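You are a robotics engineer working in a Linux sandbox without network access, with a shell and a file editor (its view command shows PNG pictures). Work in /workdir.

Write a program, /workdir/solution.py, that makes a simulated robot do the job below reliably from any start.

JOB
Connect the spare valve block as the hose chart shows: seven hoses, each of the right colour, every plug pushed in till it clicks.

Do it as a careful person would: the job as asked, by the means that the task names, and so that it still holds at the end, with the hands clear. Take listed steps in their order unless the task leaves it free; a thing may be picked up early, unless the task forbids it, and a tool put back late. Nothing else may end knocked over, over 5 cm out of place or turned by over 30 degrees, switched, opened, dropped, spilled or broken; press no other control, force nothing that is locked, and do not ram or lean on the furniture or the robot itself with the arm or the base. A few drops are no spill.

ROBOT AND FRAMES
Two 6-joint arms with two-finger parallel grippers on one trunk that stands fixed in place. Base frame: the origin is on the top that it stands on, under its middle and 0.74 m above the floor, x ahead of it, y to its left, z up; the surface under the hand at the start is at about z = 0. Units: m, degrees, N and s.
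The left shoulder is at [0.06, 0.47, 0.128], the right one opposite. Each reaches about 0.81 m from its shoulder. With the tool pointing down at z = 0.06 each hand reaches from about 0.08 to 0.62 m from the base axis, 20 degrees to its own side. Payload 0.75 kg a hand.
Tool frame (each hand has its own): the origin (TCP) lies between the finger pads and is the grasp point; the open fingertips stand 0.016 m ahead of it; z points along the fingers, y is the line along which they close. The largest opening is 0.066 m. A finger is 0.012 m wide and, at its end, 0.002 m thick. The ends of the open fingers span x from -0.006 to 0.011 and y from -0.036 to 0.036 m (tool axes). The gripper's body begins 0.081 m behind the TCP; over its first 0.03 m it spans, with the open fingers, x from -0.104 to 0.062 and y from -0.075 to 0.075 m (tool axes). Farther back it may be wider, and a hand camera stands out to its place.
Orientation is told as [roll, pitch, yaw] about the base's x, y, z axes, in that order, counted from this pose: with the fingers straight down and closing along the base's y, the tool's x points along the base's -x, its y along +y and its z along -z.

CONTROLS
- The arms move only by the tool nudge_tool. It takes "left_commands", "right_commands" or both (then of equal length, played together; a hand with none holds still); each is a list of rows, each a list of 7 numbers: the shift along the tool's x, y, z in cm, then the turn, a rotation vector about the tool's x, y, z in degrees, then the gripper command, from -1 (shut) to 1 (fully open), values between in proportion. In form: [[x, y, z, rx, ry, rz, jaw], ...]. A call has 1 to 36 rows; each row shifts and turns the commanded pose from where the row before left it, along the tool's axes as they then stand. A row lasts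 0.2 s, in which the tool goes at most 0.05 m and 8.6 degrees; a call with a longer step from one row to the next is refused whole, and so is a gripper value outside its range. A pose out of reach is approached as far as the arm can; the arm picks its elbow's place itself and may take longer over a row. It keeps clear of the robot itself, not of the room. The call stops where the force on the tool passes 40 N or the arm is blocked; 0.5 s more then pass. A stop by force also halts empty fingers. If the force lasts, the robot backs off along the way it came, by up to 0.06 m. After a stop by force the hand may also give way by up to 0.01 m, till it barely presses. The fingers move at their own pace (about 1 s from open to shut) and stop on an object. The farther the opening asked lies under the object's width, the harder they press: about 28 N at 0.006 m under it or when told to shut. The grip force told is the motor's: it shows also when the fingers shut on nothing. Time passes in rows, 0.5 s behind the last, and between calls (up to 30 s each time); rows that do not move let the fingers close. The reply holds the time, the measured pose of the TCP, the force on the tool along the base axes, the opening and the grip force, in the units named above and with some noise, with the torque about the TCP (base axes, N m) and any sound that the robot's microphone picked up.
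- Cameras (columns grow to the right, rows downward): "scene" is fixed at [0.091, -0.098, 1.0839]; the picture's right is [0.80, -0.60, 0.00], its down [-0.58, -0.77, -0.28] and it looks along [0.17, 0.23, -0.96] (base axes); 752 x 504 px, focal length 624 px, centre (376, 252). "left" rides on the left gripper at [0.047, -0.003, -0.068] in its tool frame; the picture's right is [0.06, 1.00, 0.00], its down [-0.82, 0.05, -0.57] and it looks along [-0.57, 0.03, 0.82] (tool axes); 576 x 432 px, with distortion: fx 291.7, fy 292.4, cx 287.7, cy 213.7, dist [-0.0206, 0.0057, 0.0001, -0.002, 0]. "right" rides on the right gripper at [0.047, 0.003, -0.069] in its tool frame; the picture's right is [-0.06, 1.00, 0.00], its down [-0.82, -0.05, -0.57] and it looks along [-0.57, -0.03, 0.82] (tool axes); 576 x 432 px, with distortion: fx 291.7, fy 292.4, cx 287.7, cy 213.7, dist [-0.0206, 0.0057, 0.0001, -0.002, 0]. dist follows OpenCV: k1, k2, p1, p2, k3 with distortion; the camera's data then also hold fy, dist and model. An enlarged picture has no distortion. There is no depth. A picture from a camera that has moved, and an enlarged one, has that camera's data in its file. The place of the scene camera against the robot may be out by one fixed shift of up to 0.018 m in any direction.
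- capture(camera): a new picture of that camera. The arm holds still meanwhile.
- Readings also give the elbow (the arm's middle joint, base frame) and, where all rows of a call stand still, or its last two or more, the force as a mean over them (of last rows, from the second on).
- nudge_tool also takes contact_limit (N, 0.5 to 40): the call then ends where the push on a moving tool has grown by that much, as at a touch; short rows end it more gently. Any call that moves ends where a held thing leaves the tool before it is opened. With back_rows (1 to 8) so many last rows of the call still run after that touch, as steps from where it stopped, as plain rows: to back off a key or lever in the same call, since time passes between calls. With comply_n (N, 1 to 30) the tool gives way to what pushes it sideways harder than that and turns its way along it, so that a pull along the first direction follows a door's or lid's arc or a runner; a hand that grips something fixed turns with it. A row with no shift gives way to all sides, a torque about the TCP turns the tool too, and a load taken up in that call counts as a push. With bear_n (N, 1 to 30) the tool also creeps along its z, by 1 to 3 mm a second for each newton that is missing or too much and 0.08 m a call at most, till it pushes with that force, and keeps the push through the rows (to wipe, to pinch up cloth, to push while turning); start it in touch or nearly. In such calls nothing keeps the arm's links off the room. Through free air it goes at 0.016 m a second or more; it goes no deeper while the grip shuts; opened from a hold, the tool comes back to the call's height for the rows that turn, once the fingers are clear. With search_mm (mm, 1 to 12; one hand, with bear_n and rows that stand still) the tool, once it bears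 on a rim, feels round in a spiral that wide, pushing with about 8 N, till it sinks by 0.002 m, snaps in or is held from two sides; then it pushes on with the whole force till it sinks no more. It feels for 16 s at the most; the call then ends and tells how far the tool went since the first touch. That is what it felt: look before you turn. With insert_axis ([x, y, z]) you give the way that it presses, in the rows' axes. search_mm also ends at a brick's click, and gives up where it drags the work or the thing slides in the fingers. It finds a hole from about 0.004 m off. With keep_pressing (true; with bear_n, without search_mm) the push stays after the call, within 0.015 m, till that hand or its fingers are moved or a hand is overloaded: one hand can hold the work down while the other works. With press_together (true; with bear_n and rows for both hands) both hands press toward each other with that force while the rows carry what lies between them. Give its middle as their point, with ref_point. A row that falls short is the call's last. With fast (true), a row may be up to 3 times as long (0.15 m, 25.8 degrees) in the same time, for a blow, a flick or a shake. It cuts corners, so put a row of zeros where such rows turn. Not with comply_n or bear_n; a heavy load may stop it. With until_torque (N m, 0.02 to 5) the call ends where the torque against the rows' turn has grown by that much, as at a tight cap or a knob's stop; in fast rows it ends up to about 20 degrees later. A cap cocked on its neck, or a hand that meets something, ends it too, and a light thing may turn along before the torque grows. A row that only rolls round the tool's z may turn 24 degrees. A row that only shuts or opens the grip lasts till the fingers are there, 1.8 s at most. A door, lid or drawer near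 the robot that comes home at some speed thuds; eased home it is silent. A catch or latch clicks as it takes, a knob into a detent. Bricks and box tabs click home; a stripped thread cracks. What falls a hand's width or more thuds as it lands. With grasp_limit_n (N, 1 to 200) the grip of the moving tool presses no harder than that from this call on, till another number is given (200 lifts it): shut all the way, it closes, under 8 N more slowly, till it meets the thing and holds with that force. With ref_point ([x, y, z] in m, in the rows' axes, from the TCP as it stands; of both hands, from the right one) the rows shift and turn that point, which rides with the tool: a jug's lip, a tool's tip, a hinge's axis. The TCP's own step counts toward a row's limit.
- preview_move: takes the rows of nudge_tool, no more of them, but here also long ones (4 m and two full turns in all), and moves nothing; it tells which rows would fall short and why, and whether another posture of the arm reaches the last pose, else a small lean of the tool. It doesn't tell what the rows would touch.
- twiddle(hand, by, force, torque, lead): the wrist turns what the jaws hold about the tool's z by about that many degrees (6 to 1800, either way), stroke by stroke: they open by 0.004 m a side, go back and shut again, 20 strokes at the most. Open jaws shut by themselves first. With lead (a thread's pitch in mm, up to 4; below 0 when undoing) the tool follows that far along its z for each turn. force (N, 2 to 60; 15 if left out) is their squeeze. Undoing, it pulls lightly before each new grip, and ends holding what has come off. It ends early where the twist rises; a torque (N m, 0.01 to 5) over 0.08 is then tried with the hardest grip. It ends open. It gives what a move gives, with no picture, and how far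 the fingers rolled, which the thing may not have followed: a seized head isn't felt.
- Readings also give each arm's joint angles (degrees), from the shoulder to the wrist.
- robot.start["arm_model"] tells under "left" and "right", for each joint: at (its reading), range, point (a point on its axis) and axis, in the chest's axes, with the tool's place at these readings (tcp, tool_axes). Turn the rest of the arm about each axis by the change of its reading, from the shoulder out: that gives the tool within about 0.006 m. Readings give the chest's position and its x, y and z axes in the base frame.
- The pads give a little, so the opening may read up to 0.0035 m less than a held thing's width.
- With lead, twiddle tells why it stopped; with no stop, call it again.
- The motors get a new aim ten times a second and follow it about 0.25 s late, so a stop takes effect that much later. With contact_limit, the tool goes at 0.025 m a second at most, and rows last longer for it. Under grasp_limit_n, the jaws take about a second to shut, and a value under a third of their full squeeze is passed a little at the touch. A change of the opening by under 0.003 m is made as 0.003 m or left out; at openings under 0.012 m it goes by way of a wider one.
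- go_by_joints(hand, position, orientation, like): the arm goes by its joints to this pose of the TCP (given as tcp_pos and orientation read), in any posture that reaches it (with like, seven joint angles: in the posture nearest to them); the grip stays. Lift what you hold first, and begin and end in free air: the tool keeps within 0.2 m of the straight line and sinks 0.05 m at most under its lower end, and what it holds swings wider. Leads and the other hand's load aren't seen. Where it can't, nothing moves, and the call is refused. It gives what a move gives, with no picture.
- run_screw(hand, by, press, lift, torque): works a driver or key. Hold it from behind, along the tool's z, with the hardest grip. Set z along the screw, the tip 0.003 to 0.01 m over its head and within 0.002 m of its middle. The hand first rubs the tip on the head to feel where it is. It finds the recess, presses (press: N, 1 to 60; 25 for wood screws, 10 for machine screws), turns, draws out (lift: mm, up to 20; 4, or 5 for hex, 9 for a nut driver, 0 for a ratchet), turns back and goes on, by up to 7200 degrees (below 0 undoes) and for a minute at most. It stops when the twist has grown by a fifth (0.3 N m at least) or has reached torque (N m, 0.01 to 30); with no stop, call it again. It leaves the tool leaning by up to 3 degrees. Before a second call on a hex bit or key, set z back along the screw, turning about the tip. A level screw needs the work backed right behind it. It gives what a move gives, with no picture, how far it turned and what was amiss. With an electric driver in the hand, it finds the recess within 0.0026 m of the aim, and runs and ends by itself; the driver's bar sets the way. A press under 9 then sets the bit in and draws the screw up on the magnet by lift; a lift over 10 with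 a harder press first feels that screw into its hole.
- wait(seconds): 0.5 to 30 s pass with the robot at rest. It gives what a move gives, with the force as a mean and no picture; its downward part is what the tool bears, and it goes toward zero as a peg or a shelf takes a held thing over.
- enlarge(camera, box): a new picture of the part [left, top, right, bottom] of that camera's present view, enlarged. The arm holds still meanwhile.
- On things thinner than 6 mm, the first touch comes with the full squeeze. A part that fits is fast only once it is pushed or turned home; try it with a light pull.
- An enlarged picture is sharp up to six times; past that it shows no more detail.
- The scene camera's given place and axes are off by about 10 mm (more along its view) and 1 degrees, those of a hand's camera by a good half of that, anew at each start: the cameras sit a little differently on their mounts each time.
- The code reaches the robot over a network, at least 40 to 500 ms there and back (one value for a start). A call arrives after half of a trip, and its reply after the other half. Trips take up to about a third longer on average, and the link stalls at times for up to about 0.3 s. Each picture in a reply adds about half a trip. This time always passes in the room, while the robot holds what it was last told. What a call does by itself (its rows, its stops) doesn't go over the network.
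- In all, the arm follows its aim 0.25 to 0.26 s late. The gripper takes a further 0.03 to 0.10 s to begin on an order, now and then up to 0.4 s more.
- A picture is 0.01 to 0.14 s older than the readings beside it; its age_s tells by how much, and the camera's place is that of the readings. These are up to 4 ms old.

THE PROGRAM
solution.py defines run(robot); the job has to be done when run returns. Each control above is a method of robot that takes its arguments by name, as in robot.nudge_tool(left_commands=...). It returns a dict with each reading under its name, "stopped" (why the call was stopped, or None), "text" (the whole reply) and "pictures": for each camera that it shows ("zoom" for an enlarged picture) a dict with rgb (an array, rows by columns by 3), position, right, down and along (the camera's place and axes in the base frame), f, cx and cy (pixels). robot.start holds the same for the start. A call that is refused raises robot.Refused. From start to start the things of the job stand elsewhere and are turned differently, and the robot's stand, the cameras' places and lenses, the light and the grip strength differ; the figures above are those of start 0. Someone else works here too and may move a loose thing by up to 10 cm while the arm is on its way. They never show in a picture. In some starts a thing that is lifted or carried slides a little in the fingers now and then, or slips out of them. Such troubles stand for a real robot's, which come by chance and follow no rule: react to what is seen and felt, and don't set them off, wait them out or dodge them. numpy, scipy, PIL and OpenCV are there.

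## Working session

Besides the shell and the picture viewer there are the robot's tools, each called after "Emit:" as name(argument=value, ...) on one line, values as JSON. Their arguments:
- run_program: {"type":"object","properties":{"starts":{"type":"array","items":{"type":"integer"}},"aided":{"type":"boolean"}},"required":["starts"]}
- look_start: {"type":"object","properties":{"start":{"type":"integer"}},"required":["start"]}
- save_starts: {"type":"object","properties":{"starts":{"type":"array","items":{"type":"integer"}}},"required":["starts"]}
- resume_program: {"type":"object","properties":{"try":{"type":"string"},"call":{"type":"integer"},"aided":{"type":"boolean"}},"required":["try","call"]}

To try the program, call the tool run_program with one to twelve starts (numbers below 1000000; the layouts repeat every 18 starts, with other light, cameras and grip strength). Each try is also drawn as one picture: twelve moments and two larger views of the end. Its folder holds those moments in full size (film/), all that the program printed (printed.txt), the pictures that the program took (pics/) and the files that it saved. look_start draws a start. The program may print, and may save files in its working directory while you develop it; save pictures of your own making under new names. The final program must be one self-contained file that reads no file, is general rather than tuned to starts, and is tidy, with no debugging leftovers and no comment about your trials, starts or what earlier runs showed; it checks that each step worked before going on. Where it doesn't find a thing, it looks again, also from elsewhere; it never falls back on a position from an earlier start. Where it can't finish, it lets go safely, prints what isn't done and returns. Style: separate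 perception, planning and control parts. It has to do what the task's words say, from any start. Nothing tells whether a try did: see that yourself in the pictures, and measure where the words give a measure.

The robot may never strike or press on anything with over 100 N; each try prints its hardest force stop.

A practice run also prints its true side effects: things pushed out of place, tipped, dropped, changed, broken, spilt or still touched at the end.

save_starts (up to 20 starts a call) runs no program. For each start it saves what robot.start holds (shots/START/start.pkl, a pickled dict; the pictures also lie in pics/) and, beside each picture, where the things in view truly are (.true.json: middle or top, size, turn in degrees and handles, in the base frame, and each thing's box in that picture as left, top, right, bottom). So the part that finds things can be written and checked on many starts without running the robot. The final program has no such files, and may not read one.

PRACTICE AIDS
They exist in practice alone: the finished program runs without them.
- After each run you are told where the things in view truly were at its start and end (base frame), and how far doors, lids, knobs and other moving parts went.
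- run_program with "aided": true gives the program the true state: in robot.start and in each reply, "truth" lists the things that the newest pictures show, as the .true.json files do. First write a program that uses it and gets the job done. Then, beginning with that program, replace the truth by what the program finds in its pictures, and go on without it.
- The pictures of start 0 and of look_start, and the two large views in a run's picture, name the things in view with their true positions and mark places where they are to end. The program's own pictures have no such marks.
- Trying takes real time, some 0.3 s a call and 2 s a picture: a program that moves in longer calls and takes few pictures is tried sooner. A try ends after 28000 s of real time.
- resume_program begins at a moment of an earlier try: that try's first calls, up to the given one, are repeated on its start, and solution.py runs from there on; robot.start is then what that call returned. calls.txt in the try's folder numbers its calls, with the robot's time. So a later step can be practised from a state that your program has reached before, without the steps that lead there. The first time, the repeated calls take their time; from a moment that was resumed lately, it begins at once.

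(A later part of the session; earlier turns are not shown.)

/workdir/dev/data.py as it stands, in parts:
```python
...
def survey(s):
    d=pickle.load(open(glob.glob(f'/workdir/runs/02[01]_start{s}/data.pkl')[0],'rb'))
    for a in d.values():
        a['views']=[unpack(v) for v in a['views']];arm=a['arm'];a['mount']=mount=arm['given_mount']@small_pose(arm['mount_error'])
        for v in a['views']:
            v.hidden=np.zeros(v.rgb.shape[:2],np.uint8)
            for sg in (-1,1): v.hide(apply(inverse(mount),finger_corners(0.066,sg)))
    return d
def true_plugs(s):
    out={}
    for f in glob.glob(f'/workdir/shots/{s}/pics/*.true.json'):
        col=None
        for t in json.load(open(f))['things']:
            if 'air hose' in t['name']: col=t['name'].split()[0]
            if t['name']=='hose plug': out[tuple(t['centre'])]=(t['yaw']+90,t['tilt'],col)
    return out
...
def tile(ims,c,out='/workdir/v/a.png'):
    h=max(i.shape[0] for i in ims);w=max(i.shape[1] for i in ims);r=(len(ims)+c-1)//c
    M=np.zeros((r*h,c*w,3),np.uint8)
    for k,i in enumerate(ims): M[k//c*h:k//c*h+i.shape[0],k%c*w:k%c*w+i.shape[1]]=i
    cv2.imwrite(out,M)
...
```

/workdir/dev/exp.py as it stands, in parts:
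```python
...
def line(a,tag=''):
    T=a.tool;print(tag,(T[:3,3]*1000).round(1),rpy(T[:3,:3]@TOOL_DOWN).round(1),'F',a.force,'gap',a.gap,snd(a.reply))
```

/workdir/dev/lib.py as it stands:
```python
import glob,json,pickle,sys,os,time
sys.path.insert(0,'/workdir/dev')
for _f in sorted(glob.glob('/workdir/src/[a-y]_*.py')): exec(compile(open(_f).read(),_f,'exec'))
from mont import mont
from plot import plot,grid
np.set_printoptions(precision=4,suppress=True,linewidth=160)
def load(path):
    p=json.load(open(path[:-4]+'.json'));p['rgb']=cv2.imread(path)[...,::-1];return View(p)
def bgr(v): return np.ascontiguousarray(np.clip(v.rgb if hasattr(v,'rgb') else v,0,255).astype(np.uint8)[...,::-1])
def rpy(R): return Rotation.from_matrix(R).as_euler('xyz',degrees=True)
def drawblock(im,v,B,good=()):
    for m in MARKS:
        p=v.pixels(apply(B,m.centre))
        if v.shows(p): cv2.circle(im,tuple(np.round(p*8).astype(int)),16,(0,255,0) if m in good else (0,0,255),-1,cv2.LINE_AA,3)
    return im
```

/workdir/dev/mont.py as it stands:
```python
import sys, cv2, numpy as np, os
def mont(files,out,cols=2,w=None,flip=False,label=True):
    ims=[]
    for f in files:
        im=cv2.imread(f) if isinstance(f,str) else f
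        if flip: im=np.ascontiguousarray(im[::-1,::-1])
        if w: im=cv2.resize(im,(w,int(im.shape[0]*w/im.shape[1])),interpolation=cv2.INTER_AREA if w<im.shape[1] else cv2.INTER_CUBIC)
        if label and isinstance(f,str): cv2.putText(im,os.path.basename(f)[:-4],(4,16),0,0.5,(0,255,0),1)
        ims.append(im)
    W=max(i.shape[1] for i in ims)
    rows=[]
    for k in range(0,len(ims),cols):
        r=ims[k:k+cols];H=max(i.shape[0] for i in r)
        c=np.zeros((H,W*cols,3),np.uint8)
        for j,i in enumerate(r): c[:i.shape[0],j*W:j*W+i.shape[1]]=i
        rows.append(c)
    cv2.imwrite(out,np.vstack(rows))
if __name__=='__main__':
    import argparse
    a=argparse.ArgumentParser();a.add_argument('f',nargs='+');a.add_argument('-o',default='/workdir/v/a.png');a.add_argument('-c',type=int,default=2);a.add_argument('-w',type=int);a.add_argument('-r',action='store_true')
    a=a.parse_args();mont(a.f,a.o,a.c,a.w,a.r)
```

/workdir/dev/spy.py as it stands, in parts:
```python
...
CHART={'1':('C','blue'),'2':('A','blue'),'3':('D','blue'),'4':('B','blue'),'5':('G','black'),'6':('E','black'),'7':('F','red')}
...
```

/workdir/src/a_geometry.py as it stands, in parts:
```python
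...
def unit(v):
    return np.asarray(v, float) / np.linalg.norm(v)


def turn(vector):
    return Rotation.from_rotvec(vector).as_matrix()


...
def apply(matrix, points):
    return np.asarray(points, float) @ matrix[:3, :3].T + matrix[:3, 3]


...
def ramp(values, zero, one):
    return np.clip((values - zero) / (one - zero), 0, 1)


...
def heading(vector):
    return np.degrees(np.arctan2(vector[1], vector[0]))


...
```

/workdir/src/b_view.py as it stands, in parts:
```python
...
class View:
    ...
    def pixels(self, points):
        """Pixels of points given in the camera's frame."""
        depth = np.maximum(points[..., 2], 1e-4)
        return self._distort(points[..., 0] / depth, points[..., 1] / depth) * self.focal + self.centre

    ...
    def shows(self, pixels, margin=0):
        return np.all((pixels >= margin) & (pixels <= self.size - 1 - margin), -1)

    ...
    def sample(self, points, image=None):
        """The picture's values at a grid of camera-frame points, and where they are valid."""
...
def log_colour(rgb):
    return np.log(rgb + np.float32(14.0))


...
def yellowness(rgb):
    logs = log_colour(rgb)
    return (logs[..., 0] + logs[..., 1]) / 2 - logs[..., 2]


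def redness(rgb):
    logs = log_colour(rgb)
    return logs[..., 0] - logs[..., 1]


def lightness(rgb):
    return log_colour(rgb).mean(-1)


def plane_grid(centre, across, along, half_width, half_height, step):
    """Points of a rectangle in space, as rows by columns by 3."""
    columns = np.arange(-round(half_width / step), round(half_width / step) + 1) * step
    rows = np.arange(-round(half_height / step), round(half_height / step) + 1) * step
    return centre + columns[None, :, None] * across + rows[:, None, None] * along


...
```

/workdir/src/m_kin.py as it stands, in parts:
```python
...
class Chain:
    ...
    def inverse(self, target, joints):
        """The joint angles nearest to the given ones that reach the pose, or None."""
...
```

```bash
cd /workdir && cat dev/exp.py && cat > dev/t15.py <<'E'
from data import *
ims=[]
for s in (0,3,8,13):
    d=survey(s)['left']['views']
    ims+= [bgr(d[5]),bgr(d[6])]
    print(d[5].camera[:3,3],d[6].camera[:3,3], survey(s)['left'].keys())
tile(ims,2)
E
cd dev && python t15.py; cat /workdir/shots/0/pics/000_scene.true.json | head -c 3000
```

```text
from lib import *
from kin import Log
def TP(p,r=0,pi=0,y=0): return pose(p,euler(r,pi,y)@TOOL_DOWN)
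def show(a,tag=''):
    T=a.tool;print(tag,a.reply['time_s'],T[:3,3],rpy(T[:3,:3]@TOOL_DOWN).round(1),'F',a.force,'gap',a.gap,a.reply['stopped'],extra(a.reply))
def extra(o): return [l for l in o['text'].split('\n') if not l.startswith(('left_','right_','time_s','chest','left joints','right joints','truth'))]
def calibrate(A,verbose=False):
    s=A.sign;c=Calibration(A);log=[]
    for p,e in [([0.24,0.10,0.16],[0,-50,-22]),([0.22,0.03,0.14],[0,-45,0]),([0.22,-0.02,0.14],[-10,-30,0])]:
        A.move(TP([p[0],p[1]*s,p[2]],e[0]*s,e[1],e[2]*s),shift=0.045,degrees=8,still=2);v=A.look();r=find_block(v)
        log.append(len(r[1]) if r else 0)
        if r: break
    c.add(v,r[0])
    for p,e in [([-0.14,0.15,0.09],[0,-20,-40]),([-0.11,0.06,0.14],[0,-8,0]),([-0.09,0.03,0.08],[-20,-35,0]),([-0.12,0.05,0.06],[10,-40,20])]:
        for dy in (0,0.02,0.04,0.06,0.08):
            try: path=A.solve([c.block@TP([p[0],(p[1]+dy)*s,p[2]],e[0]*s,e[1],e[2]*s)],0.045,8)
            except OutOfReach: continue
            if path[-1][2]>np.radians(40): break
        A.follow(path,still=2);v=A.look()
        g=inverse(v.camera)@c.block;r=track_block(v,g)
        if r and len(r[1])>=12:
            d=difference(r[0],g);log.append((len(r[1]),round(np.linalg.norm(d[:3])*1000,1)));c.add(v,r[0])
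        else: log.append(None)
    c.log=log
    if verbose: print(A.side,log,'offs',np.degrees(A.offsets).round(1),'mount',A.mount_error,'block',c.block[:3,3],rpy(c.block[:3,:3]))
    return c
def plugs(o): return [t for t in o['truth'] if t['name']=='hose plug'] if isinstance(o['truth'],list) else [t for t in o['truth']['things'] if t['name']=='hose plug']
def state(*a): pickle.dump(a,open('state.pkl','wb'))
def grasp_pose(P,yaw,lean=22,back=0.006): return pose(P,euler(0,0,yaw))@pose([-back,0,0])@TP([0,0,0],0,-lean,0)@pose([0,0,-0.011])
def truth(o):
    t=o['truth'];t=t if isinstance(t,list) else t['things']
    return [(x['centre'],x['yaw'],x['tilt']) for x in t if x['name']=='hose plug']
def scene(robot,P,r=120):
    sc=View(robot.start['pictures']['scene']) if 'scene' in robot.start['pictures'] else robot.sc
    p=sc.pixels(apply(inverse(sc.reported),P))
    return robot.enlarge(camera='scene',box=[max(0,int(p[0]-r)),max(0,int(p[1]-r*.67)),min(752,int(p[0]+r)),min(504,int(p[1]+r*.67))])
def restore(robot,d):
    A=Arm.__new__(Arm);A.__dict__.update(d);A.robot=robot;return A
def keep(A): return {k:v for k,v in A.__dict__.items() if k!='robot'}
def near(o,P):
    t=truth(o);return min(t,key=lambda x:np.linalg.norm(np.array(x[0])-P)) if t else None
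def snd(o): return [l[:90] for l in extra(o) if 'stops so far' not in l]
def line(a,tag=''):
    T=a.tool;print(tag,(T[:3,3]*1000).round(1),rpy(T[:3,:3]@TOOL_DOWN).round(1),'F',a.force,'gap',a.gap,snd(a.reply))
[0.3026 0.1379 0.2785] [0.4011 0.2462 0.2658] dict_keys(['views', 'n', 'block', 'values', 'sightings', 'log', 'arm', 'mount'])
[0.3054 0.1398 0.2784] [0.4031 0.2478 0.2666] dict_keys(['views', 'n', 'block', 'values', 'sightings', 'log', 'arm', 'mount'])
[0.3016 0.1465 0.2795] [0.404  0.2536 0.2698] dict_keys(['views', 'n', 'block', 'values', 'sightings', 'log', 'arm', 'mount'])
[0.2971 0.146  0.2866] [0.4    0.2548 0.2748] dict_keys(['views', 'n', 'block', 'values', 'sightings', 'log', 'arm', 'mount'])
{"time_s": 0.0, "things": [{"name": "blue air hose", "centre": [0.329, 0.375, 0.004], "corners": [[0.21, 0.405, 0.007], [0.448, 0.346, 0.007], [0.448, 0.346, 0.007], [0.21, 0.405, 0.007]], "top_z": 0.007, "box": [272, 145, 343, 174]}, {"name": "hose plug", "centre": [0.192, 0.409, 0.007], "size": [0.016, 0.014, 0.04], "yaw": -104.0, "tilt": 90, "foot_top_z": [0.0, 0.014], "box": [252, 170, 274, 182]}, {"name": "hose plug", "centre": [0.466, 0.341, 0.007], "size": [0.016, 0.014, 0.04], "yaw": -104.0, "tilt": 90, "foot_top_z": [0.0, 0.014]}, {"name": "blue air hose", "centre": [0.306, 0.305, 0.004], "corners": [[0.185, 0.326, 0.007], [0.427, 0.285, 0.007], [0.427, 0.285, 0.007], [0.185, 0.326, 0.007]], "top_z": 0.007, "box": [285, 158, 398, 214]}, {"name": "hose plug", "centre": [0.167, 0.329, 0.007], "size": [0.016, 0.014, 0.04], "yaw": -100.0, "tilt": 90, "foot_top_z": [0.0, 0.014], "box": [265, 210, 287, 223]}, {"name": "hose plug", "centre": [0.445, 0.282, 0.007], "size": [0.016, 0.014, 0.04], "yaw": -100.0, "tilt": 90, "foot_top_z": [0.0, 0.014], "box": [404, 145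, 423, 158]}, {"name": "blue air hose", "centre": [0.351, 0.256, 0.004], "corners": [[0.228, 0.267, 0.007], [0.473, 0.245, 0.007], [0.473, 0.245, 0.007], [0.228, 0.267, 0.007]], "top_z": 0.007, "box": [324, 156, 438, 224]}, {"name": "hose plug", "centre": [0.21, 0.269, 0.007], "size": [0.016, 0.014, 0.04], "yaw": -95.0, "tilt": 90, "foot_top_z": [0.0, 0.014], "box": [304, 220, 326, 235]}, {"name": "hose plug", "centre": [0.491, 0.244, 0.007], "size": [0.016, 0.014, 0.04], "yaw": -95.0, "tilt": 90, "foot_top_z": [0.0, 0.014], "box": [435, 146, 455, 160]}, {"name": "blue air hose", "centre": [0.341, 0.187, 0.004], "corners": [[0.219, 0.175, 0.007], [0.219, 0.175, 0.007], [0.464, 0.199, 0.007], [0.464, 0.199, 0.007]], "top_z": 0.007, "box": [350, 178, 450, 266]}, {"name": "hose plug", "centre": [0.201, 0.173, 0.007], "size": [0.016, 0.014, 0.04], "yaw": -84.0, "tilt": 90, "foot_top_z": [0.0, 0.014], "box": [333, 263, 353, 281]}, {"name": "hose plug", "centre": [0.482, 0.201, 0.007], "size": [0.016, 0.014, 0.04], "yaw": -84.0, "tilt": 90, "foot_top_z": [0.0, 0.014], "box": [447, 164, 465, 181]}, {"name": "black air hose", "centre": [0.479, -0.163, 0.004], "corners": [[0.358, -0.138, 0.007], [0.6, -0.181, 0.007], [0.6, -0.181, 0.007], [0.358, -0.138, 0.007]], "top_z": 0.007, "box": [529, 295, 651, 362]}, {"name": "hose plug", "centre": [0.341, -0.134, 0.007], "size": [0.016, 0.014, 0.04], "yaw": -103.0, "tilt": 90, "foot_top_z": [0.0, 0.014], "box": [522, 357, 531, 366]}, {"name": "hose plug", "centre": [0.618, -0.183, 0.007], "size": [0.016, 0.014, 0.04], "yaw": -95.0, "tilt": 90, "foot_top_z": [0.0, 0.014], "box": [647, 283, 669, 299]}, {"name": "black air hose", "centre": [0.431, -0.104, 0.004], "corners": [[0.309, -0.099, 0.007], [0.309, -0.099, 0.007], [0.552, -0.092, 0.007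], [0.552, -0.092, 0.007]], "top_z": 0.007, "box": [513, 272, 595, 348]}]}
```

View /workdir/v/a.png

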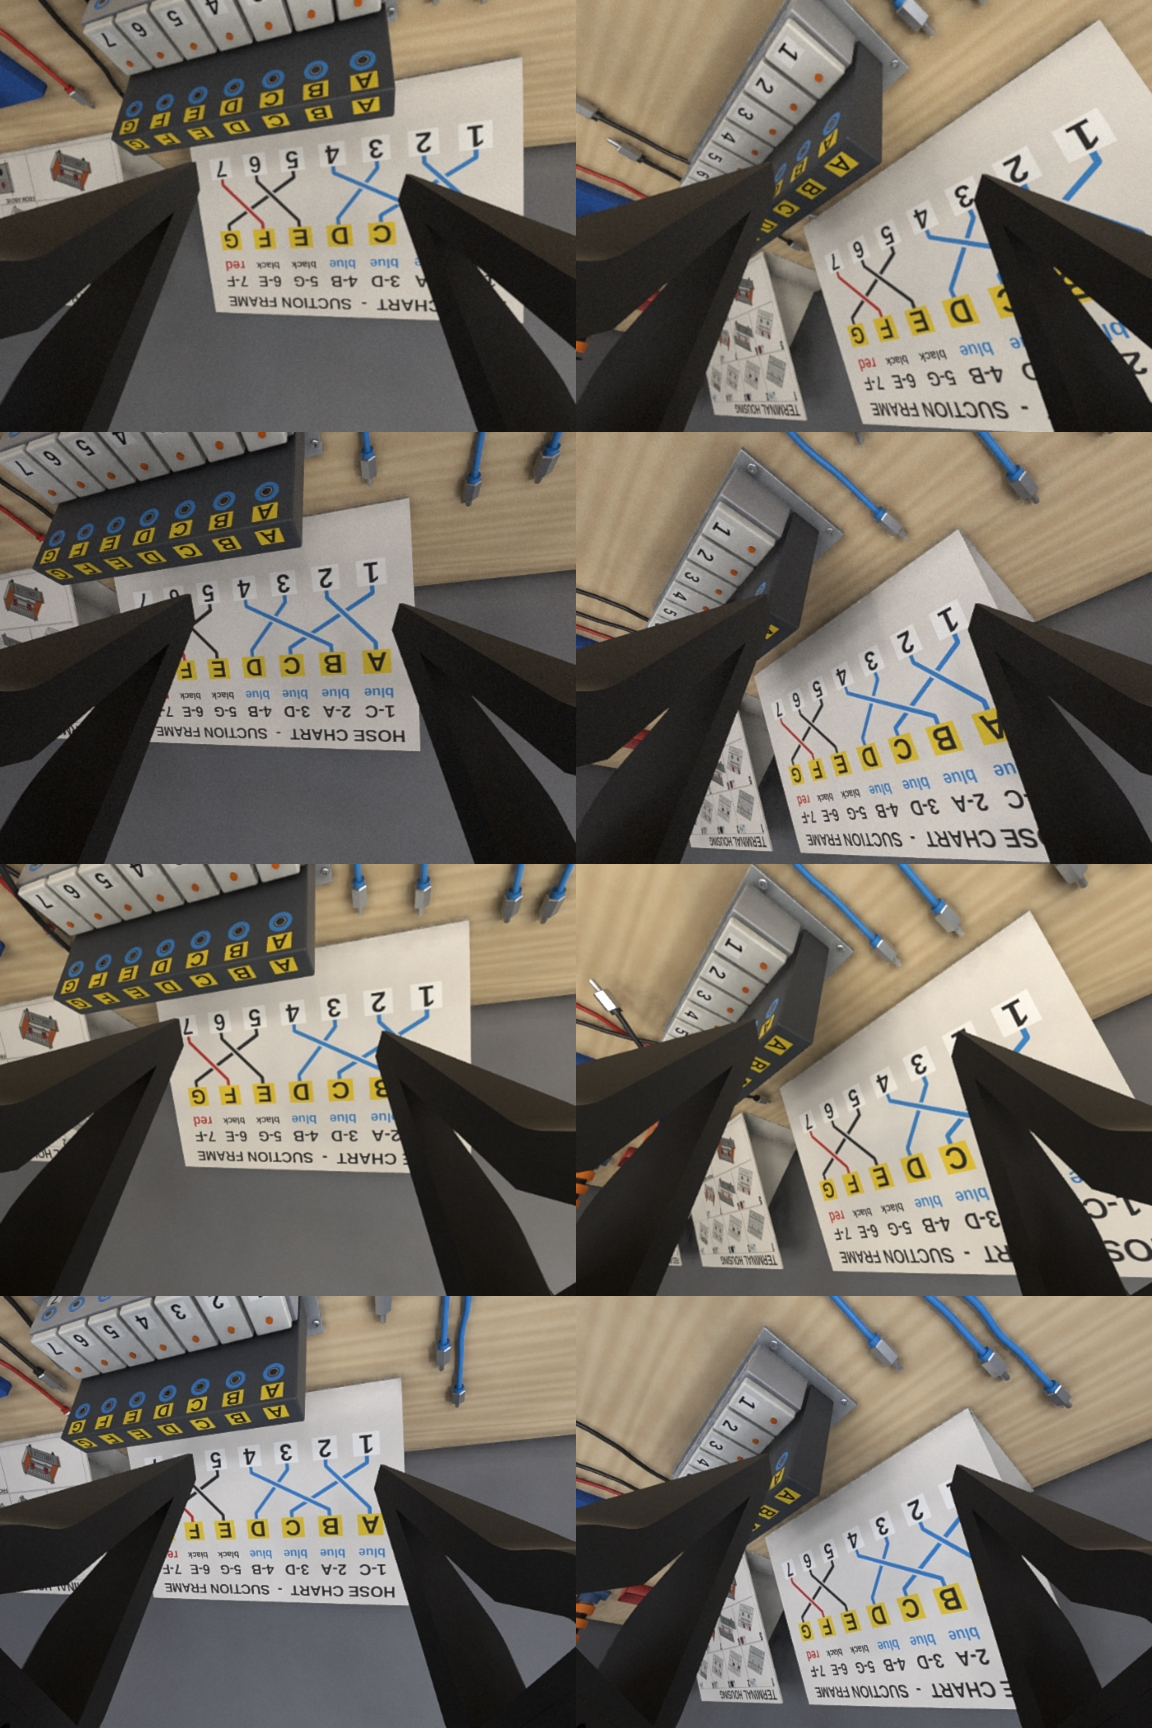

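View /workdir/start0/pics/000_scene.png

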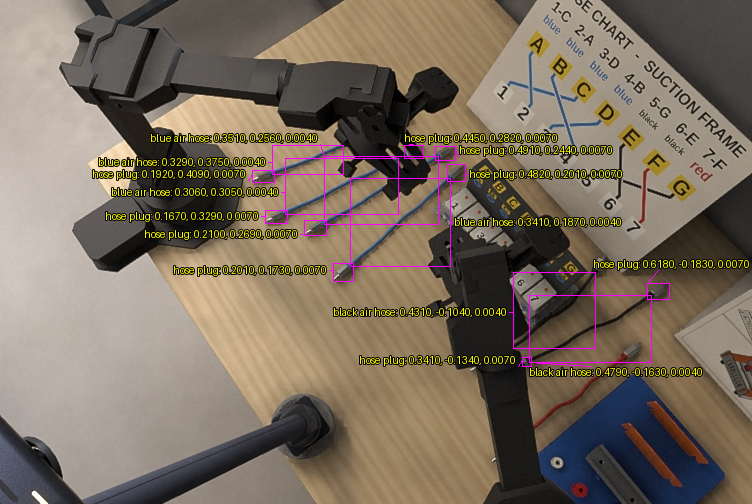

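```bash
cd /workdir && python dev/mont.py $(for s in $(seq 0 17); do echo shots/$s/pics/000_scene.png; done) -c 4 -w 400; cat shots/0/pics/000_scene.json; python - <<'E'
import json,glob
for s in range(18):
    j=json.load(open(f'/workdir/shots/{s}/pics/000_scene.json'));print(s,[round(x,2) for x in j['position']],[round(x,2) for x in j['along']],j['f'])
E
```

```text
{"position": [0.091, -0.098, 1.0839], "right": [0.7999, -0.6001, 0.0], "down": [-0.5757, -0.7675, -0.2821], "along": [0.1693, 0.2256, -0.9594], "f": 624.3, "cx": 376.0, "cy": 252.0, "age_s": 0.103}0 [0.09, -0.1, 1.08] [0.17, 0.23, -0.96] 624.3
1 [-0.07, 0.46, 1.37] [0.24, -0.32, -0.92] 692.4
2 [0.01, 0.16, 1.38] [0.18, -0.12, -0.98] 669.0
3 [0.1, -0.84, 0.35] [0.25, 0.94, -0.21] 692.4
4 [0.06, -0.83, 0.51] [0.27, 0.87, -0.41] 650.3
5 [-0.15, -0.3, 1.36] [0.28, 0.2, -0.94] 692.4
6 [0.08, -0.88, 0.37] [0.35, 0.9, -0.26] 652.0
7 [0.06, -0.15, 1.15] [0.22, 0.23, -0.95] 635.2
8 [0.17, 0.32, 1.02] [0.12, -0.29, -0.95] 659.6
9 [0.07, 0.22, 1.01] [0.21, -0.22, -0.95] 518.8
10 [0.15, -0.3, 1.03] [0.13, 0.34, -0.93] 622.1
11 [-0.2, 0.8, 1.54] [0.31, -0.44, -0.84] 692.4
12 [-0.09, -0.83, 0.95] [0.35, 0.68, -0.65] 692.4
13 [0.06, -0.82, 0.45] [0.27, 0.91, -0.32] 692.4
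14 [0.11, -0.82, 0.34] [0.26, 0.94, -0.21] 677.7
15 [0.1, 0.12, 1.12] [0.2, -0.08, -0.98] 592.1
16 [0.16, -0.09, 1.07] [0.1, 0.11, -0.99] 502.3
17 [0.04, -0.82, 0.42] [0.35, 0.89, -0.29] 692.4
```

View /workdir/v/a.png

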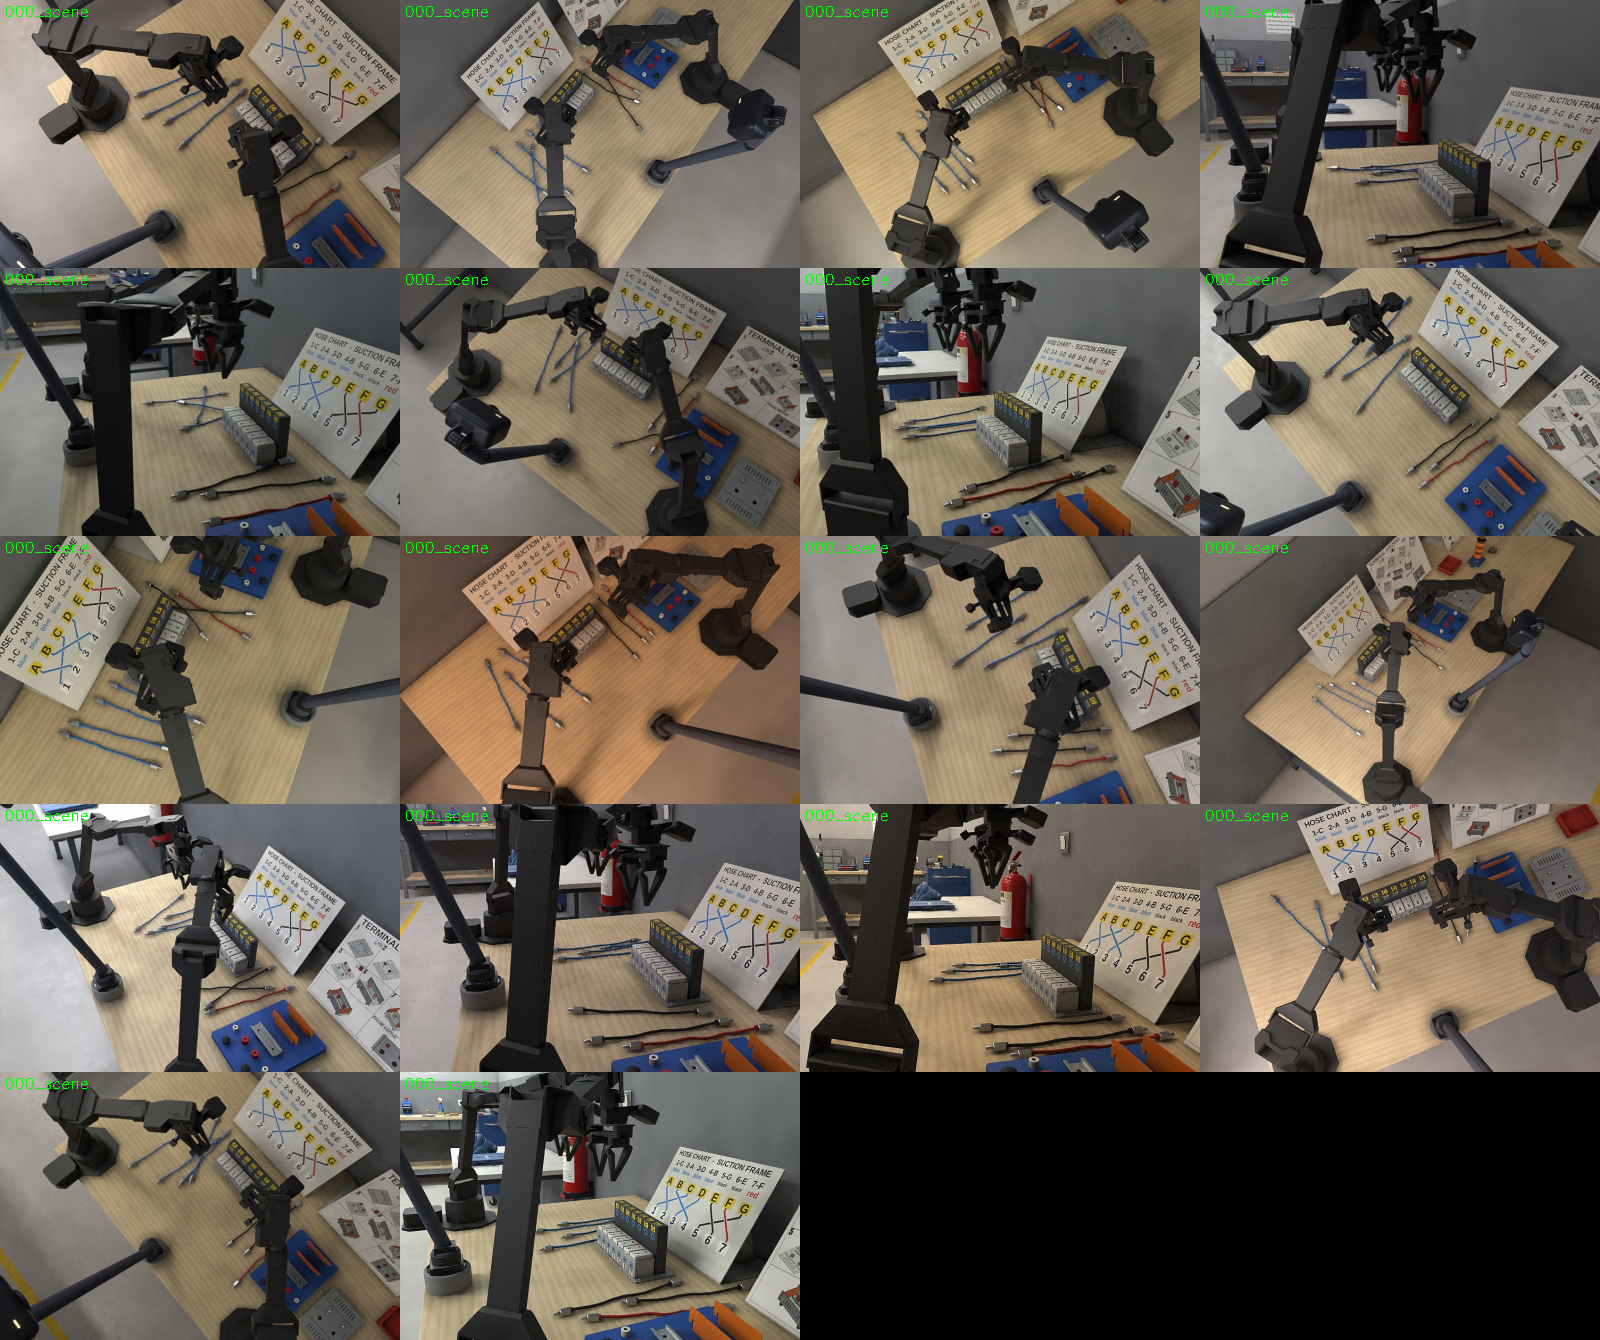

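```bash
cd /workdir && cat > src/g_chart.py <<'E'
# ----------------------------------------------------------------------------
# Perception: the hose chart
# Its measures are in letter spacings: the letters stand in a level row, the numbers in a row below them.
# ----------------------------------------------------------------------------

LINE_TOP, LINE_BOTTOM = 0.6, 1.6


def yellow_labels(view):
    """Rays through the middles of the yellow patches that lie on light paper."""
    smooth = cv2.GaussianBlur(view.rgb, (0, 0), 0.7)
    yellow, light = yellowness(smooth) - np.maximum(redness(smooth), 0), lightness(smooth)
    centres = []
    for level in np.arange(1.0, 0.25, -0.1)[::-1]:
        for contour in cv2.findContours((yellow > level).astype(np.uint8), cv2.RETR_LIST, cv2.CHAIN_APPROX_NONE)[0]:
            hull = cv2.convexHull(contour)
            area, moments = cv2.contourArea(hull), cv2.moments(hull)
            if not 50 < area < 4000 or cv2.contourArea(contour) < 0.5 * area:
                continue
            centre = np.array([moments["m10"], moments["m01"]]) / area
            around = np.rint(centre + 1.35 * (contour[:, 0] - centre)).astype(int)
            if view.shows(around).all() and all(np.linalg.norm(c - centre) > 0.7 * np.sqrt(area) for c in centres):
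                inner, outer = (np.median(light[p[:, 1], p[:, 0]]) for p in (contour[:, 0], around))
                if outer > inner:
                    centres.append(centre)
    return view.rays(np.reshape(centres, (-1, 2)))


def letter_row(view):
    """Where the chart's first letter is in the camera and the step to the next, a step being of length one."""
    rays, best = yellow_labels(view), (1.5, None)
    for first, last in itertools.permutations(rays, 2):
        span = last - first
        along, aside = ((rays - first) @ axis / (span @ span) for axis in (span, np.cross([0, 0, 1], span)))
        row = np.flatnonzero((abs(aside) < 0.015) & (abs(along - 0.5) < 0.501))
        if len(row) != len(LETTERS):
            continue
        row = rays[row[np.argsort(along[row])]]
        equations = np.vstack([np.kron([1, k], np.cross(ray, np.eye(3))) for k, ray in enumerate(row)])
        origin, step = np.linalg.svd(equations)[2][-1].reshape(2, 3)
        origin, step = np.array([origin, step]) * np.sign(origin[2]) / np.linalg.norm(step)
        error = np.abs(view.pixels(origin + np.arange(len(row))[:, None] * step) - view.pixels(row)).max()
        if error < best[0] and (view.camera[:3, :3] @ step)[1] < -0.8:
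            best = (error, (origin, step))
    return best[1]
E
cat > dev/t16.py <<'E'
from data import *
ims=[]
for s in range(18):
    v=load(f'/workdir/shots/{s}/pics/000_scene.png');r=letter_row(v)
    if r is None: print(s,None,len(yellow_labels(v)));continue
    o,d=r;dw=v.camera[:3,:3]@d
    print(s,dw, 'dist',np.linalg.norm(o))
    if len(ims)<9:
      for lean in (15,25,35):
        up=v.camera[:3,:3].T@UP;up=unit(up-up@d*d);back=np.cross(up,d)
        down=-np.cos(np.radians(lean))*up-np.sin(np.radians(lean))*back
        g=plane_grid(o+3*d+1*down,d,down,3.8,1.8,0.02);im=bgr(v.sample(g)[0])
        for k in range(7): cv2.line(im,(40+50*k,0),(40+50*k,180),(0,255,0),1)
        ims.append(im)
tile(ims,3)
E
cd dev && python t16.py
```

```text
0 [ 0.013  -0.9998  0.0163] dist 20.672497407924364
1 [ 0.0034 -1.     -0.0035] dist 26.432443084796418
2 [ 0.0157 -0.9999 -0.0041] dist 25.28484440768723
3 [-0.0044 -0.9999  0.0167] dist 20.997312996218678
4 [-0.0084 -0.9999  0.0143] dist 20.98629146849973
5 [ 0.004  -1.     -0.0003] dist 26.93271366381711
6 [-0.0136 -0.9999  0.0089] dist 22.395120135698903
7 [ 0.001  -0.9999  0.0168] dist 22.35262890351382
8 None 11
9 [-0.0092 -0.9999  0.0056] dist 19.069325205770834
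10 [ 0.0033 -1.     -0.0062] dist 19.767246616845274
11 [ 0.0034 -0.9999  0.0119] dist 32.49369827334739
12 [-0.0133 -0.9999 -0.0106] dist 27.139170692020162
13 None 8
14 None 10
15 None 12
16 [-0.0088 -0.9999  0.0066] dist 19.345580581579238
17 [ 0.0057 -1.      0.0011] dist 21.942330991377702
```

View /workdir/v/a.png

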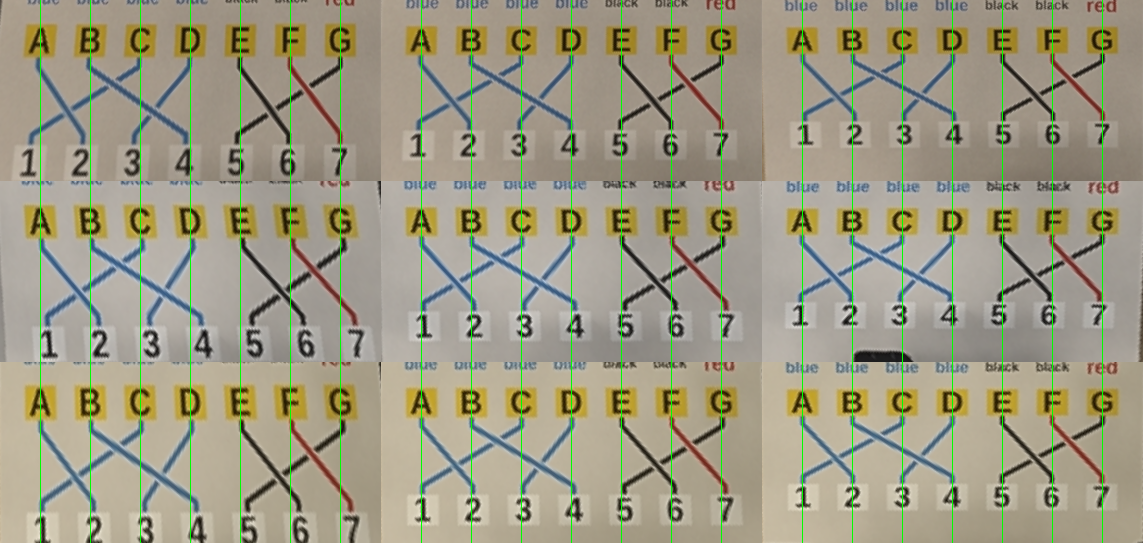

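```bash
cd /workdir && python - <<'E'
s=open('src/g_chart.py').read()
s=s.replace("LINE_TOP, LINE_BOTTOM = 0.6, 1.6","LINE_TOP, LINE_BOTTOM = 0.5, 1.53")
s=s.replace("np.arange(1.0, 0.25, -0.1)[::-1]","np.arange(0.3, 1.05, 0.1)")
s+='''

def chart_inks(view, origin, step, lean):
    """For each number, letter and colour: how much of the straight line between the two is drawn in that colour."""
    up = view.camera[2, :3] - view.camera[2, :3] @ step * step
    down = turn(step * np.radians(-lean)) @ -unit(up)
    sheet, seen = view.sample(plane_grid(origin + 3 * step + down, step, down, 3.2, 0.6, 0.02))
    logs = log_colour(sheet) - np.median(log_colour(sheet), axis=(0, 1))
    blue, red = ramp(logs[..., 2] - logs[..., 0], 0.15, 0.4), ramp(logs[..., 0] - logs[..., 1], 0.15, 0.4)
    inks = np.dstack([blue, ramp(logs.mean(-1), -0.3, -0.7) * (1 - blue) * (1 - red), red]) * seen.all()
    letter, number, part = np.meshgrid(range(7), range(7), np.linspace(0, 1, 40))
    columns = np.rint((letter + (number - letter) * part + 0.2) / 0.02).astype(int)
    rows = np.rint((LINE_TOP + (LINE_BOTTOM - LINE_TOP) * part - 0.4) / 0.02).astype(int)
    return inks[rows, columns].mean(2)


def read_chart(view):
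    """{lower port: (upper port, colour)} as the chart's lines show it; None unless all seven are plain to see."""
    row = letter_row(view)
    if row is None:
        return None
    readings = []
    for lean in range(10, 45):
        inks = chart_inks(view, *row, lean)
        pairs = linear_sum_assignment(inks.max(-1), maximize=True)
        readings.append((inks[pairs], pairs[1]))
    inks, letters = max(readings, key=lambda reading: reading[0].max(1).sum())
    ranked = np.sort(inks, axis=1)
    if (ranked[:, -1] - ranked[:, -2]).min() < 0.35 or ranked[:, -1].min() < 0.55:
        return None
    return {number: (LETTERS[letter], COLOURS[np.argmax(ink)]) for number, letter, ink in zip(NUMBERS, letters, inks)}
'''
open('src/g_chart.py','w').write(s)
E
cat > dev/t16.py <<'E'
from data import *
from spy import CHART
ims=[]
def test(v,tag):
    r=letter_row(v)
    if r is None: print(tag,None,len(yellow_labels(v)));return
    R=[]
    for lean in range(10,45):
        k=chart_inks(v,*r,lean);p=linear_sum_assignment(k.max(-1),maximize=True);R.append((k[p].max(1).sum(),lean,k[p],k,p))
    t,lean,kp,k,p=max(R,key=lambda x:x[0]);m=k.max(-1).copy();m[p]=0
    print(tag,lean,kp.max(1).round(2),'2nd colour %.2f'%np.sort(kp,1)[:,-2].max(),'other line %.2f'%m.max(),read_chart(v)==CHART)
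    o,d=r
    up=v.camera[2,:3]-v.camera[2,:3]@d*d;down=turn(d*np.radians(-lean))@-unit(up)
    im=bgr(v.sample(plane_grid(o+3*d+1*down,d,down,3.8,1.5,0.01))[0])
    for n,l in zip(*p): cv2.line(im,(80+100*l,50+int(LINE_TOP*100)),(80+100*n,50+int(LINE_BOTTOM*100)),(0,255,0),1)
    ims.append(im)
if __name__=='__main__':
  for s in range(18): test(load(f'/workdir/shots/{s}/pics/000_scene.png'),s)
  tile(ims[:6],2)
E
cd dev && python t16.py
```

```text
0 28 [0.94 0.99 0.97 0.98 0.74 0.99 1.  ] 2nd colour 0.05 other line 0.32 True
1 28 [0.93 1.   0.95 0.98 0.79 0.94 0.95] 2nd colour 0.05 other line 0.30 True
2 30 [0.95 0.98 0.97 0.96 0.77 0.91 0.92] 2nd colour 0.05 other line 0.30 True
3 31 [0.79 0.95 0.84 0.91 0.53 0.93 0.98] 2nd colour 0.05 other line 0.23 False
4 29 [0.79 0.99 0.78 0.97 0.52 0.93 0.99] 2nd colour 0.05 other line 0.24 False
5 28 [0.86 0.91 0.95 0.88 0.72 0.98 0.97] 2nd colour 0.06 other line 1.00 True
6 30 [0.76 0.83 0.73 0.92 0.55 0.94 1.  ] 2nd colour 0.05 other line 0.22 False
7 29 [0.96 0.98 0.98 0.99 0.72 0.99 1.  ] 2nd colour 0.05 other line 0.32 True
8 None 11
9 29 [0.88 0.99 0.94 0.95 0.68 0.87 0.96] 2nd colour 0.08 other line 0.28 True
10 28 [0.94 0.99 0.97 0.99 0.71 0.99 1.  ] 2nd colour 0.05 other line 0.32 True
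11 29 [0.57 0.95 0.53 0.89 0.62 0.91 0.89] 2nd colour 0.07 other line 0.22 False
12 29 [0.88 0.9  0.95 0.91 0.63 0.98 0.99] 2nd colour 0.05 other line 0.26 True
13 None 8
14 None 10
15 None 12
16 28 [0.91 0.93 0.97 0.96 0.68 0.97 0.99] 2nd colour 0.05 other line 0.29 True
17 31 [0.94 0.99 0.99 0.96 0.69 0.95 1.  ] 2nd colour 0.05 other line 0.27 True
```

View /workdir/v/a.png

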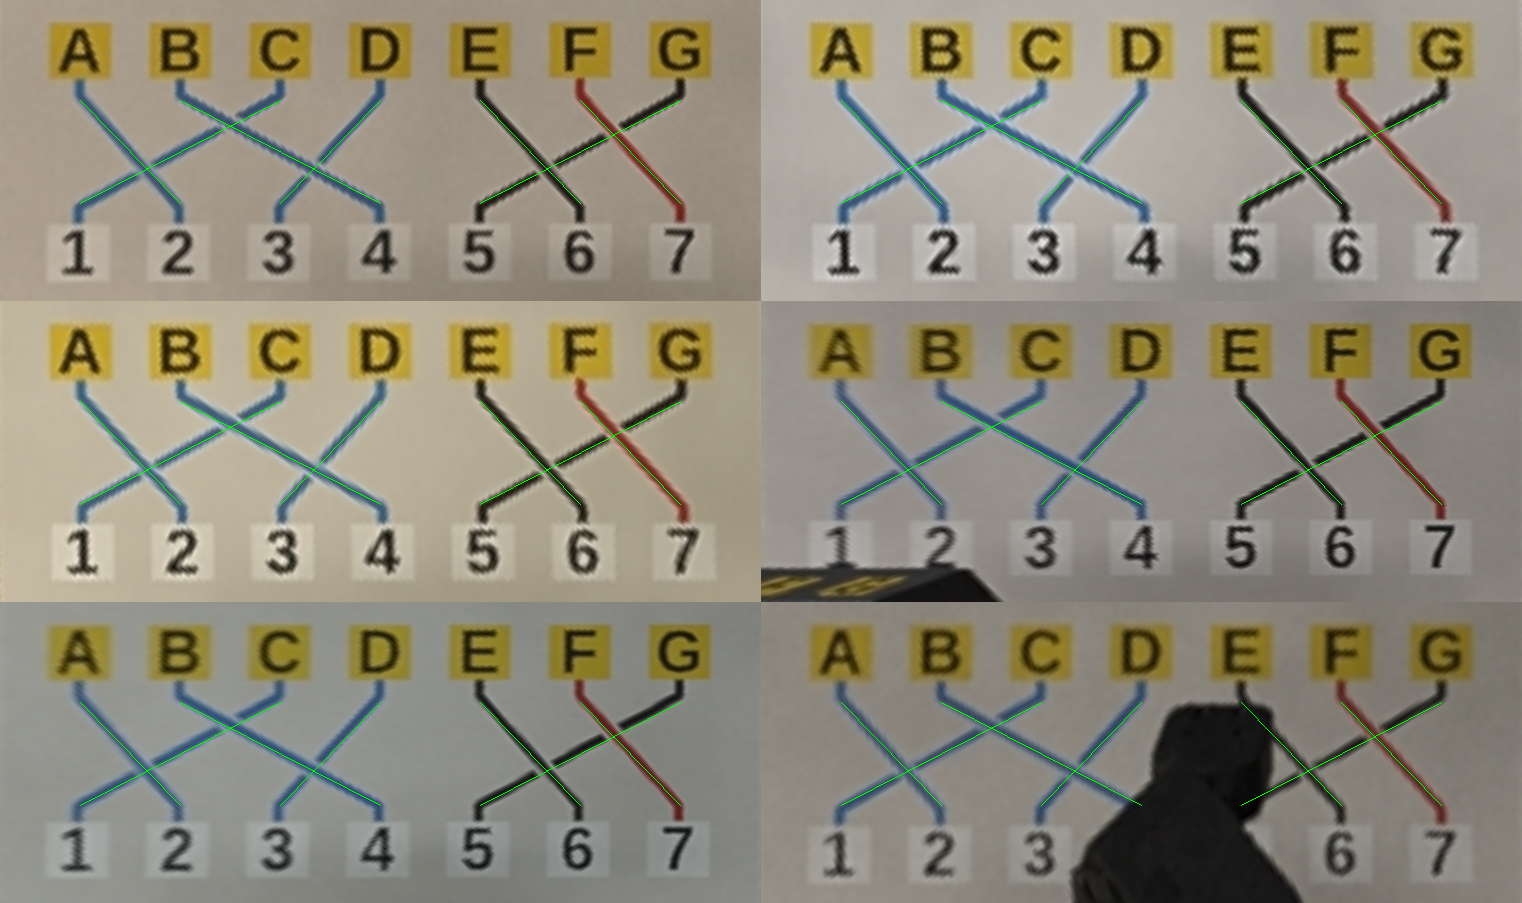

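```bash
cd /workdir && python - <<'E'
s=open('src/g_chart.py').read()
s=s.replace("LINE_TOP, LINE_BOTTOM = 0.5, 1.53","LINE_TOP, LINE_BOTTOM = 0.47, 1.54")
i=s.index("    readings = []")
s=s[:i]+'''    readings = []
    for lean in range(10, 45):
        inks = chart_inks(view, *row, lean)
        lines = linear_sum_assignment(inks.max(-1), maximize=True)
        drawn = (*lines, inks[lines].argmax(1))
        weakest, total = inks[drawn].min(), inks[drawn].sum()
        inks[drawn] = 0
        readings.append((total, weakest - inks.max(), drawn))
    _, margin, drawn = max(readings, key=lambda reading: reading[0])
    return {NUMBERS[n]: (LETTERS[l], COLOURS[c]) for n, l, c in zip(*drawn)} if margin > 0.2 else None
'''
open('src/g_chart.py','w').write(s)
E
cd dev && python t16.py; cat > t17.py <<'E'
from data import *
for s in range(18):
    d=survey(s);B=d['left']['block'];print(s,'block',B[:3,3].round(3),round(heading(B[:3,0]),1),end=' | ')
    for c,(yaw,tilt,col) in true_plugs(s).items():
        if c[2]>0.009 or abs(tilt-90)>3: print(col,apply(inverse(B),c).round(3)[:2],c[2],tilt,end='; ')
    print()
E
python t17.py
```

```text
0 28 [0.97 1.   0.97 1.   0.88 1.   1.  ] 2nd colour 0.03 other line 0.30 True
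1 29 [0.97 1.   0.97 1.   0.86 1.   1.  ] 2nd colour 0.05 other line 0.27 True
2 30 [0.97 1.   0.98 1.   0.86 1.   1.  ] 2nd colour 0.05 other line 0.30 True
3 31 [0.93 1.   0.95 1.   0.82 1.   1.  ] 2nd colour 0.05 other line 0.25 True
4 30 [0.97 1.   0.97 1.   0.86 1.   1.  ] 2nd colour 0.05 other line 0.24 True
5 29 [0.95 1.   0.97 0.94 0.86 1.   1.  ] 2nd colour 0.06 other line 1.00 False
6 30 [0.91 0.91 0.85 1.   0.84 1.   1.  ] 2nd colour 0.04 other line 0.23 True
7 29 [0.98 1.   0.99 1.   0.87 1.   1.  ] 2nd colour 0.03 other line 0.30 True
8 None 11
9 29 [0.94 1.   0.96 1.   0.84 0.95 1.  ] 2nd colour 0.09 other line 0.29 True
10 29 [0.96 1.   0.98 1.   0.87 1.   1.  ] 2nd colour 0.04 other line 0.26 True
11 29 [0.64 0.98 0.59 0.98 0.78 1.   0.97] 2nd colour 0.10 other line 0.21 True
12 29 [0.96 1.   0.97 1.   0.87 1.   1.  ] 2nd colour 0.05 other line 0.24 True
13 None 8
14 None 10
15 None 12
16 29 [0.95 1.   0.97 1.   0.85 1.   1.  ] 2nd colour 0.04 other line 0.25 True
17 32 [0.97 0.97 0.99 1.   0.92 0.99 1.  ] 2nd colour 0.05 other line 0.30 True
0 block [0.409 0.034 0.034] 0.1 | 
1 block [ 0.412 -0.013  0.034] 0.6 | 
2 block [ 0.413 -0.008  0.034] 0.7 | 
3 block [ 0.391 -0.027  0.034] -1.1 | blue [0.054 0.228] 0.008 85; 
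4 block [ 0.41  -0.056  0.034] 1.1 | black [ 0.064 -0.141] 0.014 92; 
5 block [ 0.35  -0.019  0.034] -0.4 | blue [0.056 0.239] 0.007 86; 
6 block [ 0.369 -0.061  0.034] 0.8 | black [ 0.145 -0.119] 0.008 85; 
7 block [0.403 0.078 0.034] -0.6 | 
8 block [ 0.399 -0.016  0.034] -0.1 | black [-0.058 -0.088] 0.025 67; black [ 0.188 -0.198] 0.009 72; 
9 block [ 0.406 -0.015  0.034] 0.4 | 
10 block [ 0.412 -0.063  0.034] 0.8 | 
11 block [ 0.408 -0.014  0.034] 0.3 | 
12 block [ 0.41  -0.014  0.034] 0.2 | 
13 block [ 0.41  -0.027  0.034] -1.0 | 
14 block [ 0.402 -0.014  0.034] 0.5 | 
15 block [ 0.415 -0.01   0.034] 0.8 | 
16 block [ 0.405 -0.005  0.034] 1.3 | blue [0.075 0.177] 0.008 84; blue [-0.111  0.125] 0.008 84; 
17 block [ 0.402 -0.009  0.034] 0.6 | 
```

```bash
cd /workdir && cat runs/029_start8/printed.txt; grep -n -E "==|chose|!!|tails" runs/029_start8/detail.txt | sed -n 12,40p; cat > dev/t18.py <<'E'
from data import *
d=survey(8)['right'];
tile([bgr(v)[::-1,::-1] for v in d['views'][:4]],2)
for c,x in true_plugs(8).items(): print(c,x)
E
cd dev; python t18.py
```

```text
port 6: no plug was found that the hand can take
port 6: no plug was found that the hand can take
port 6: the plug is no longer where it was seen
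port 6: no plug was found that the hand can take
['1', '2', '3', '4', '5', '7', 'A', 'B', 'C', 'D', 'F', 'G']
95:  chose blue [313.8 307.6   7. ] -173 score 0.93 lean 22.0
125:== 1 home call 215 t 278.0
126:  tails {'1': (138, 145, 158), '2': (132, 103, 158), '3': (132, 67, 158), '4': (129, 25, 165)} missing [] free 4
127:  chose black [ 245.2 -240.6    7. ] -165 score 0.87 lean 22.0
159:== 5 home call 281 t 368.3
160:  tails {'1': (137, 145, 158), '2': (131, 103, 158), '3': (133, 67, 158), '4': (131, 24, 165), '5': (127, -71, 180)} missing [] free 3
161:  tails {'1': (137, 145, 158), '2': (131, 103, 158), '3': (133, 67, 158), '4': (131, 24, 165), '5': (127, -71, 180)} missing [] free 3
162:  tails {'1': (137, 145, 158), '2': (131, 103, 158), '3': (133, 67, 158), '4': (133, 23, 165), '5': (131, -71, 180)} missing [] free 5
163:  tails {'1': (137, 145, 158), '2': (131, 103, 158), '3': (133, 67, 158), '4': (131, 25, 165), '5': (131, -71, 180)} missing [] free 5
164:!! port 6: no plug was found that the hand can take
165:== 6 FAILED call 299 t 402.7
166:  tails {'1': (137, 146, 158), '2': (133, 102, 158), '3': (135, 66, 158), '4': (131, 25, 165), '5': (129, -70, 180)} missing [] free 3
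167:  tails {'1': (137, 146, 158), '2': (133, 102, 158), '3': (135, 66, 158), '4': (131, 25, 165), '5': (130, -70, 180)} missing [] free 4
168:  tails {'1': (137, 146, 158), '2': (133, 102, 158), '3': (131, 66, 158), '4': (129, 24, 165), '5': (127, -72, 180)} missing [] free 6
169:  tails {'1': (137, 146, 158), '2': (133, 102, 158), '3': (131, 66, 158), '4': (131, 25, 165), '5': (127, -72, 180)} missing [] free 6
170:!! port 6: no plug was found that the hand can take
171:== 6 FAILED call 317 t 434.9
172:  tails {'1': (135, 147, 158), '2': (131, 103, 158), '3': (133, 67, 158), '4': (131, 24, 165), '5': (125, -71, 180)} missing [] free 3
173:  chose red [ 225.5 -161.     7. ] 165 score 0.92 lean 22.0
204:== 7 home call 369 t 499.0
205:  tails {'1': (136, 147, 158), '2': (132, 103, 158), '3': (134, 67, 158), '4': (131, 25, 165), '5': (126, -71, 180), '7': (128, -147, -173)} missing [] free 0
206:  tails {'1': (136, 147, 158), '2': (132, 103, 158), '3': (134, 67, 158), '4': (131, 25, 165), '5': (129, -70, 180), '7': (128, -147, -173)} missing [] free 0
207:  tails {'1': (136, 147, 158), '2': (132, 103, 158), '3': (134, 67, 158), '4': (129, 24, 165), '5': (129, -70, 180), '7': (128, -147, -173)} missing [] free 4
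208:  tails {'1': (136, 147, 158), '2': (132, 103, 158), '3': (134, 67, 158), '4': (133, 24, 165), '5': (129, -70, 180), '7': (128, -147, -173)} missing [] free 4
209:  chose black [391.7 -13.5   7. ] 15 score 0.73 lean 22.0
210:!! port 6: the plug is no longer where it was seen
211:== 6 FAILED call 389 t 537.3
212:  tails {'1': (137, 147, 158), '2': (133, 103, 158), '3': (135, 67, 158), '4': (130, 25, 165), '5': (131, -69, 180), '7': (129, -147, -173)} missing [] free 0
213:  tails {'1': (137, 147, 158), '2': (133, 103, 158), '3': (135, 67, 158), '4': (130, 25, 165), '5': (129, -70, 180), '7': (129, -147, -173)} missing [] free 0
(0.313, 0.309, 0.007) (5.0, 90, 'blue')
(0.594, 0.331, 0.007) (5.0, 90, 'blue')
(0.305, 0.25, 0.007) (9.0, 90, 'blue')
(0.584, 0.293, 0.007) (9.0, 90, 'blue')
(0.268, 0.193, 0.007) (2.0, 90, 'blue')
(0.55, 0.204, 0.007) (2.0, 90, 'blue')
(0.252, 0.146, 0.007) (0.0, 90, 'blue')
(0.534, 0.144, 0.007) (-1.0, 90, 'blue')
(0.341, -0.104, 0.025) (182.0, 67, 'black')
(0.587, -0.215, 0.009) (134.0, 72, 'black')
```

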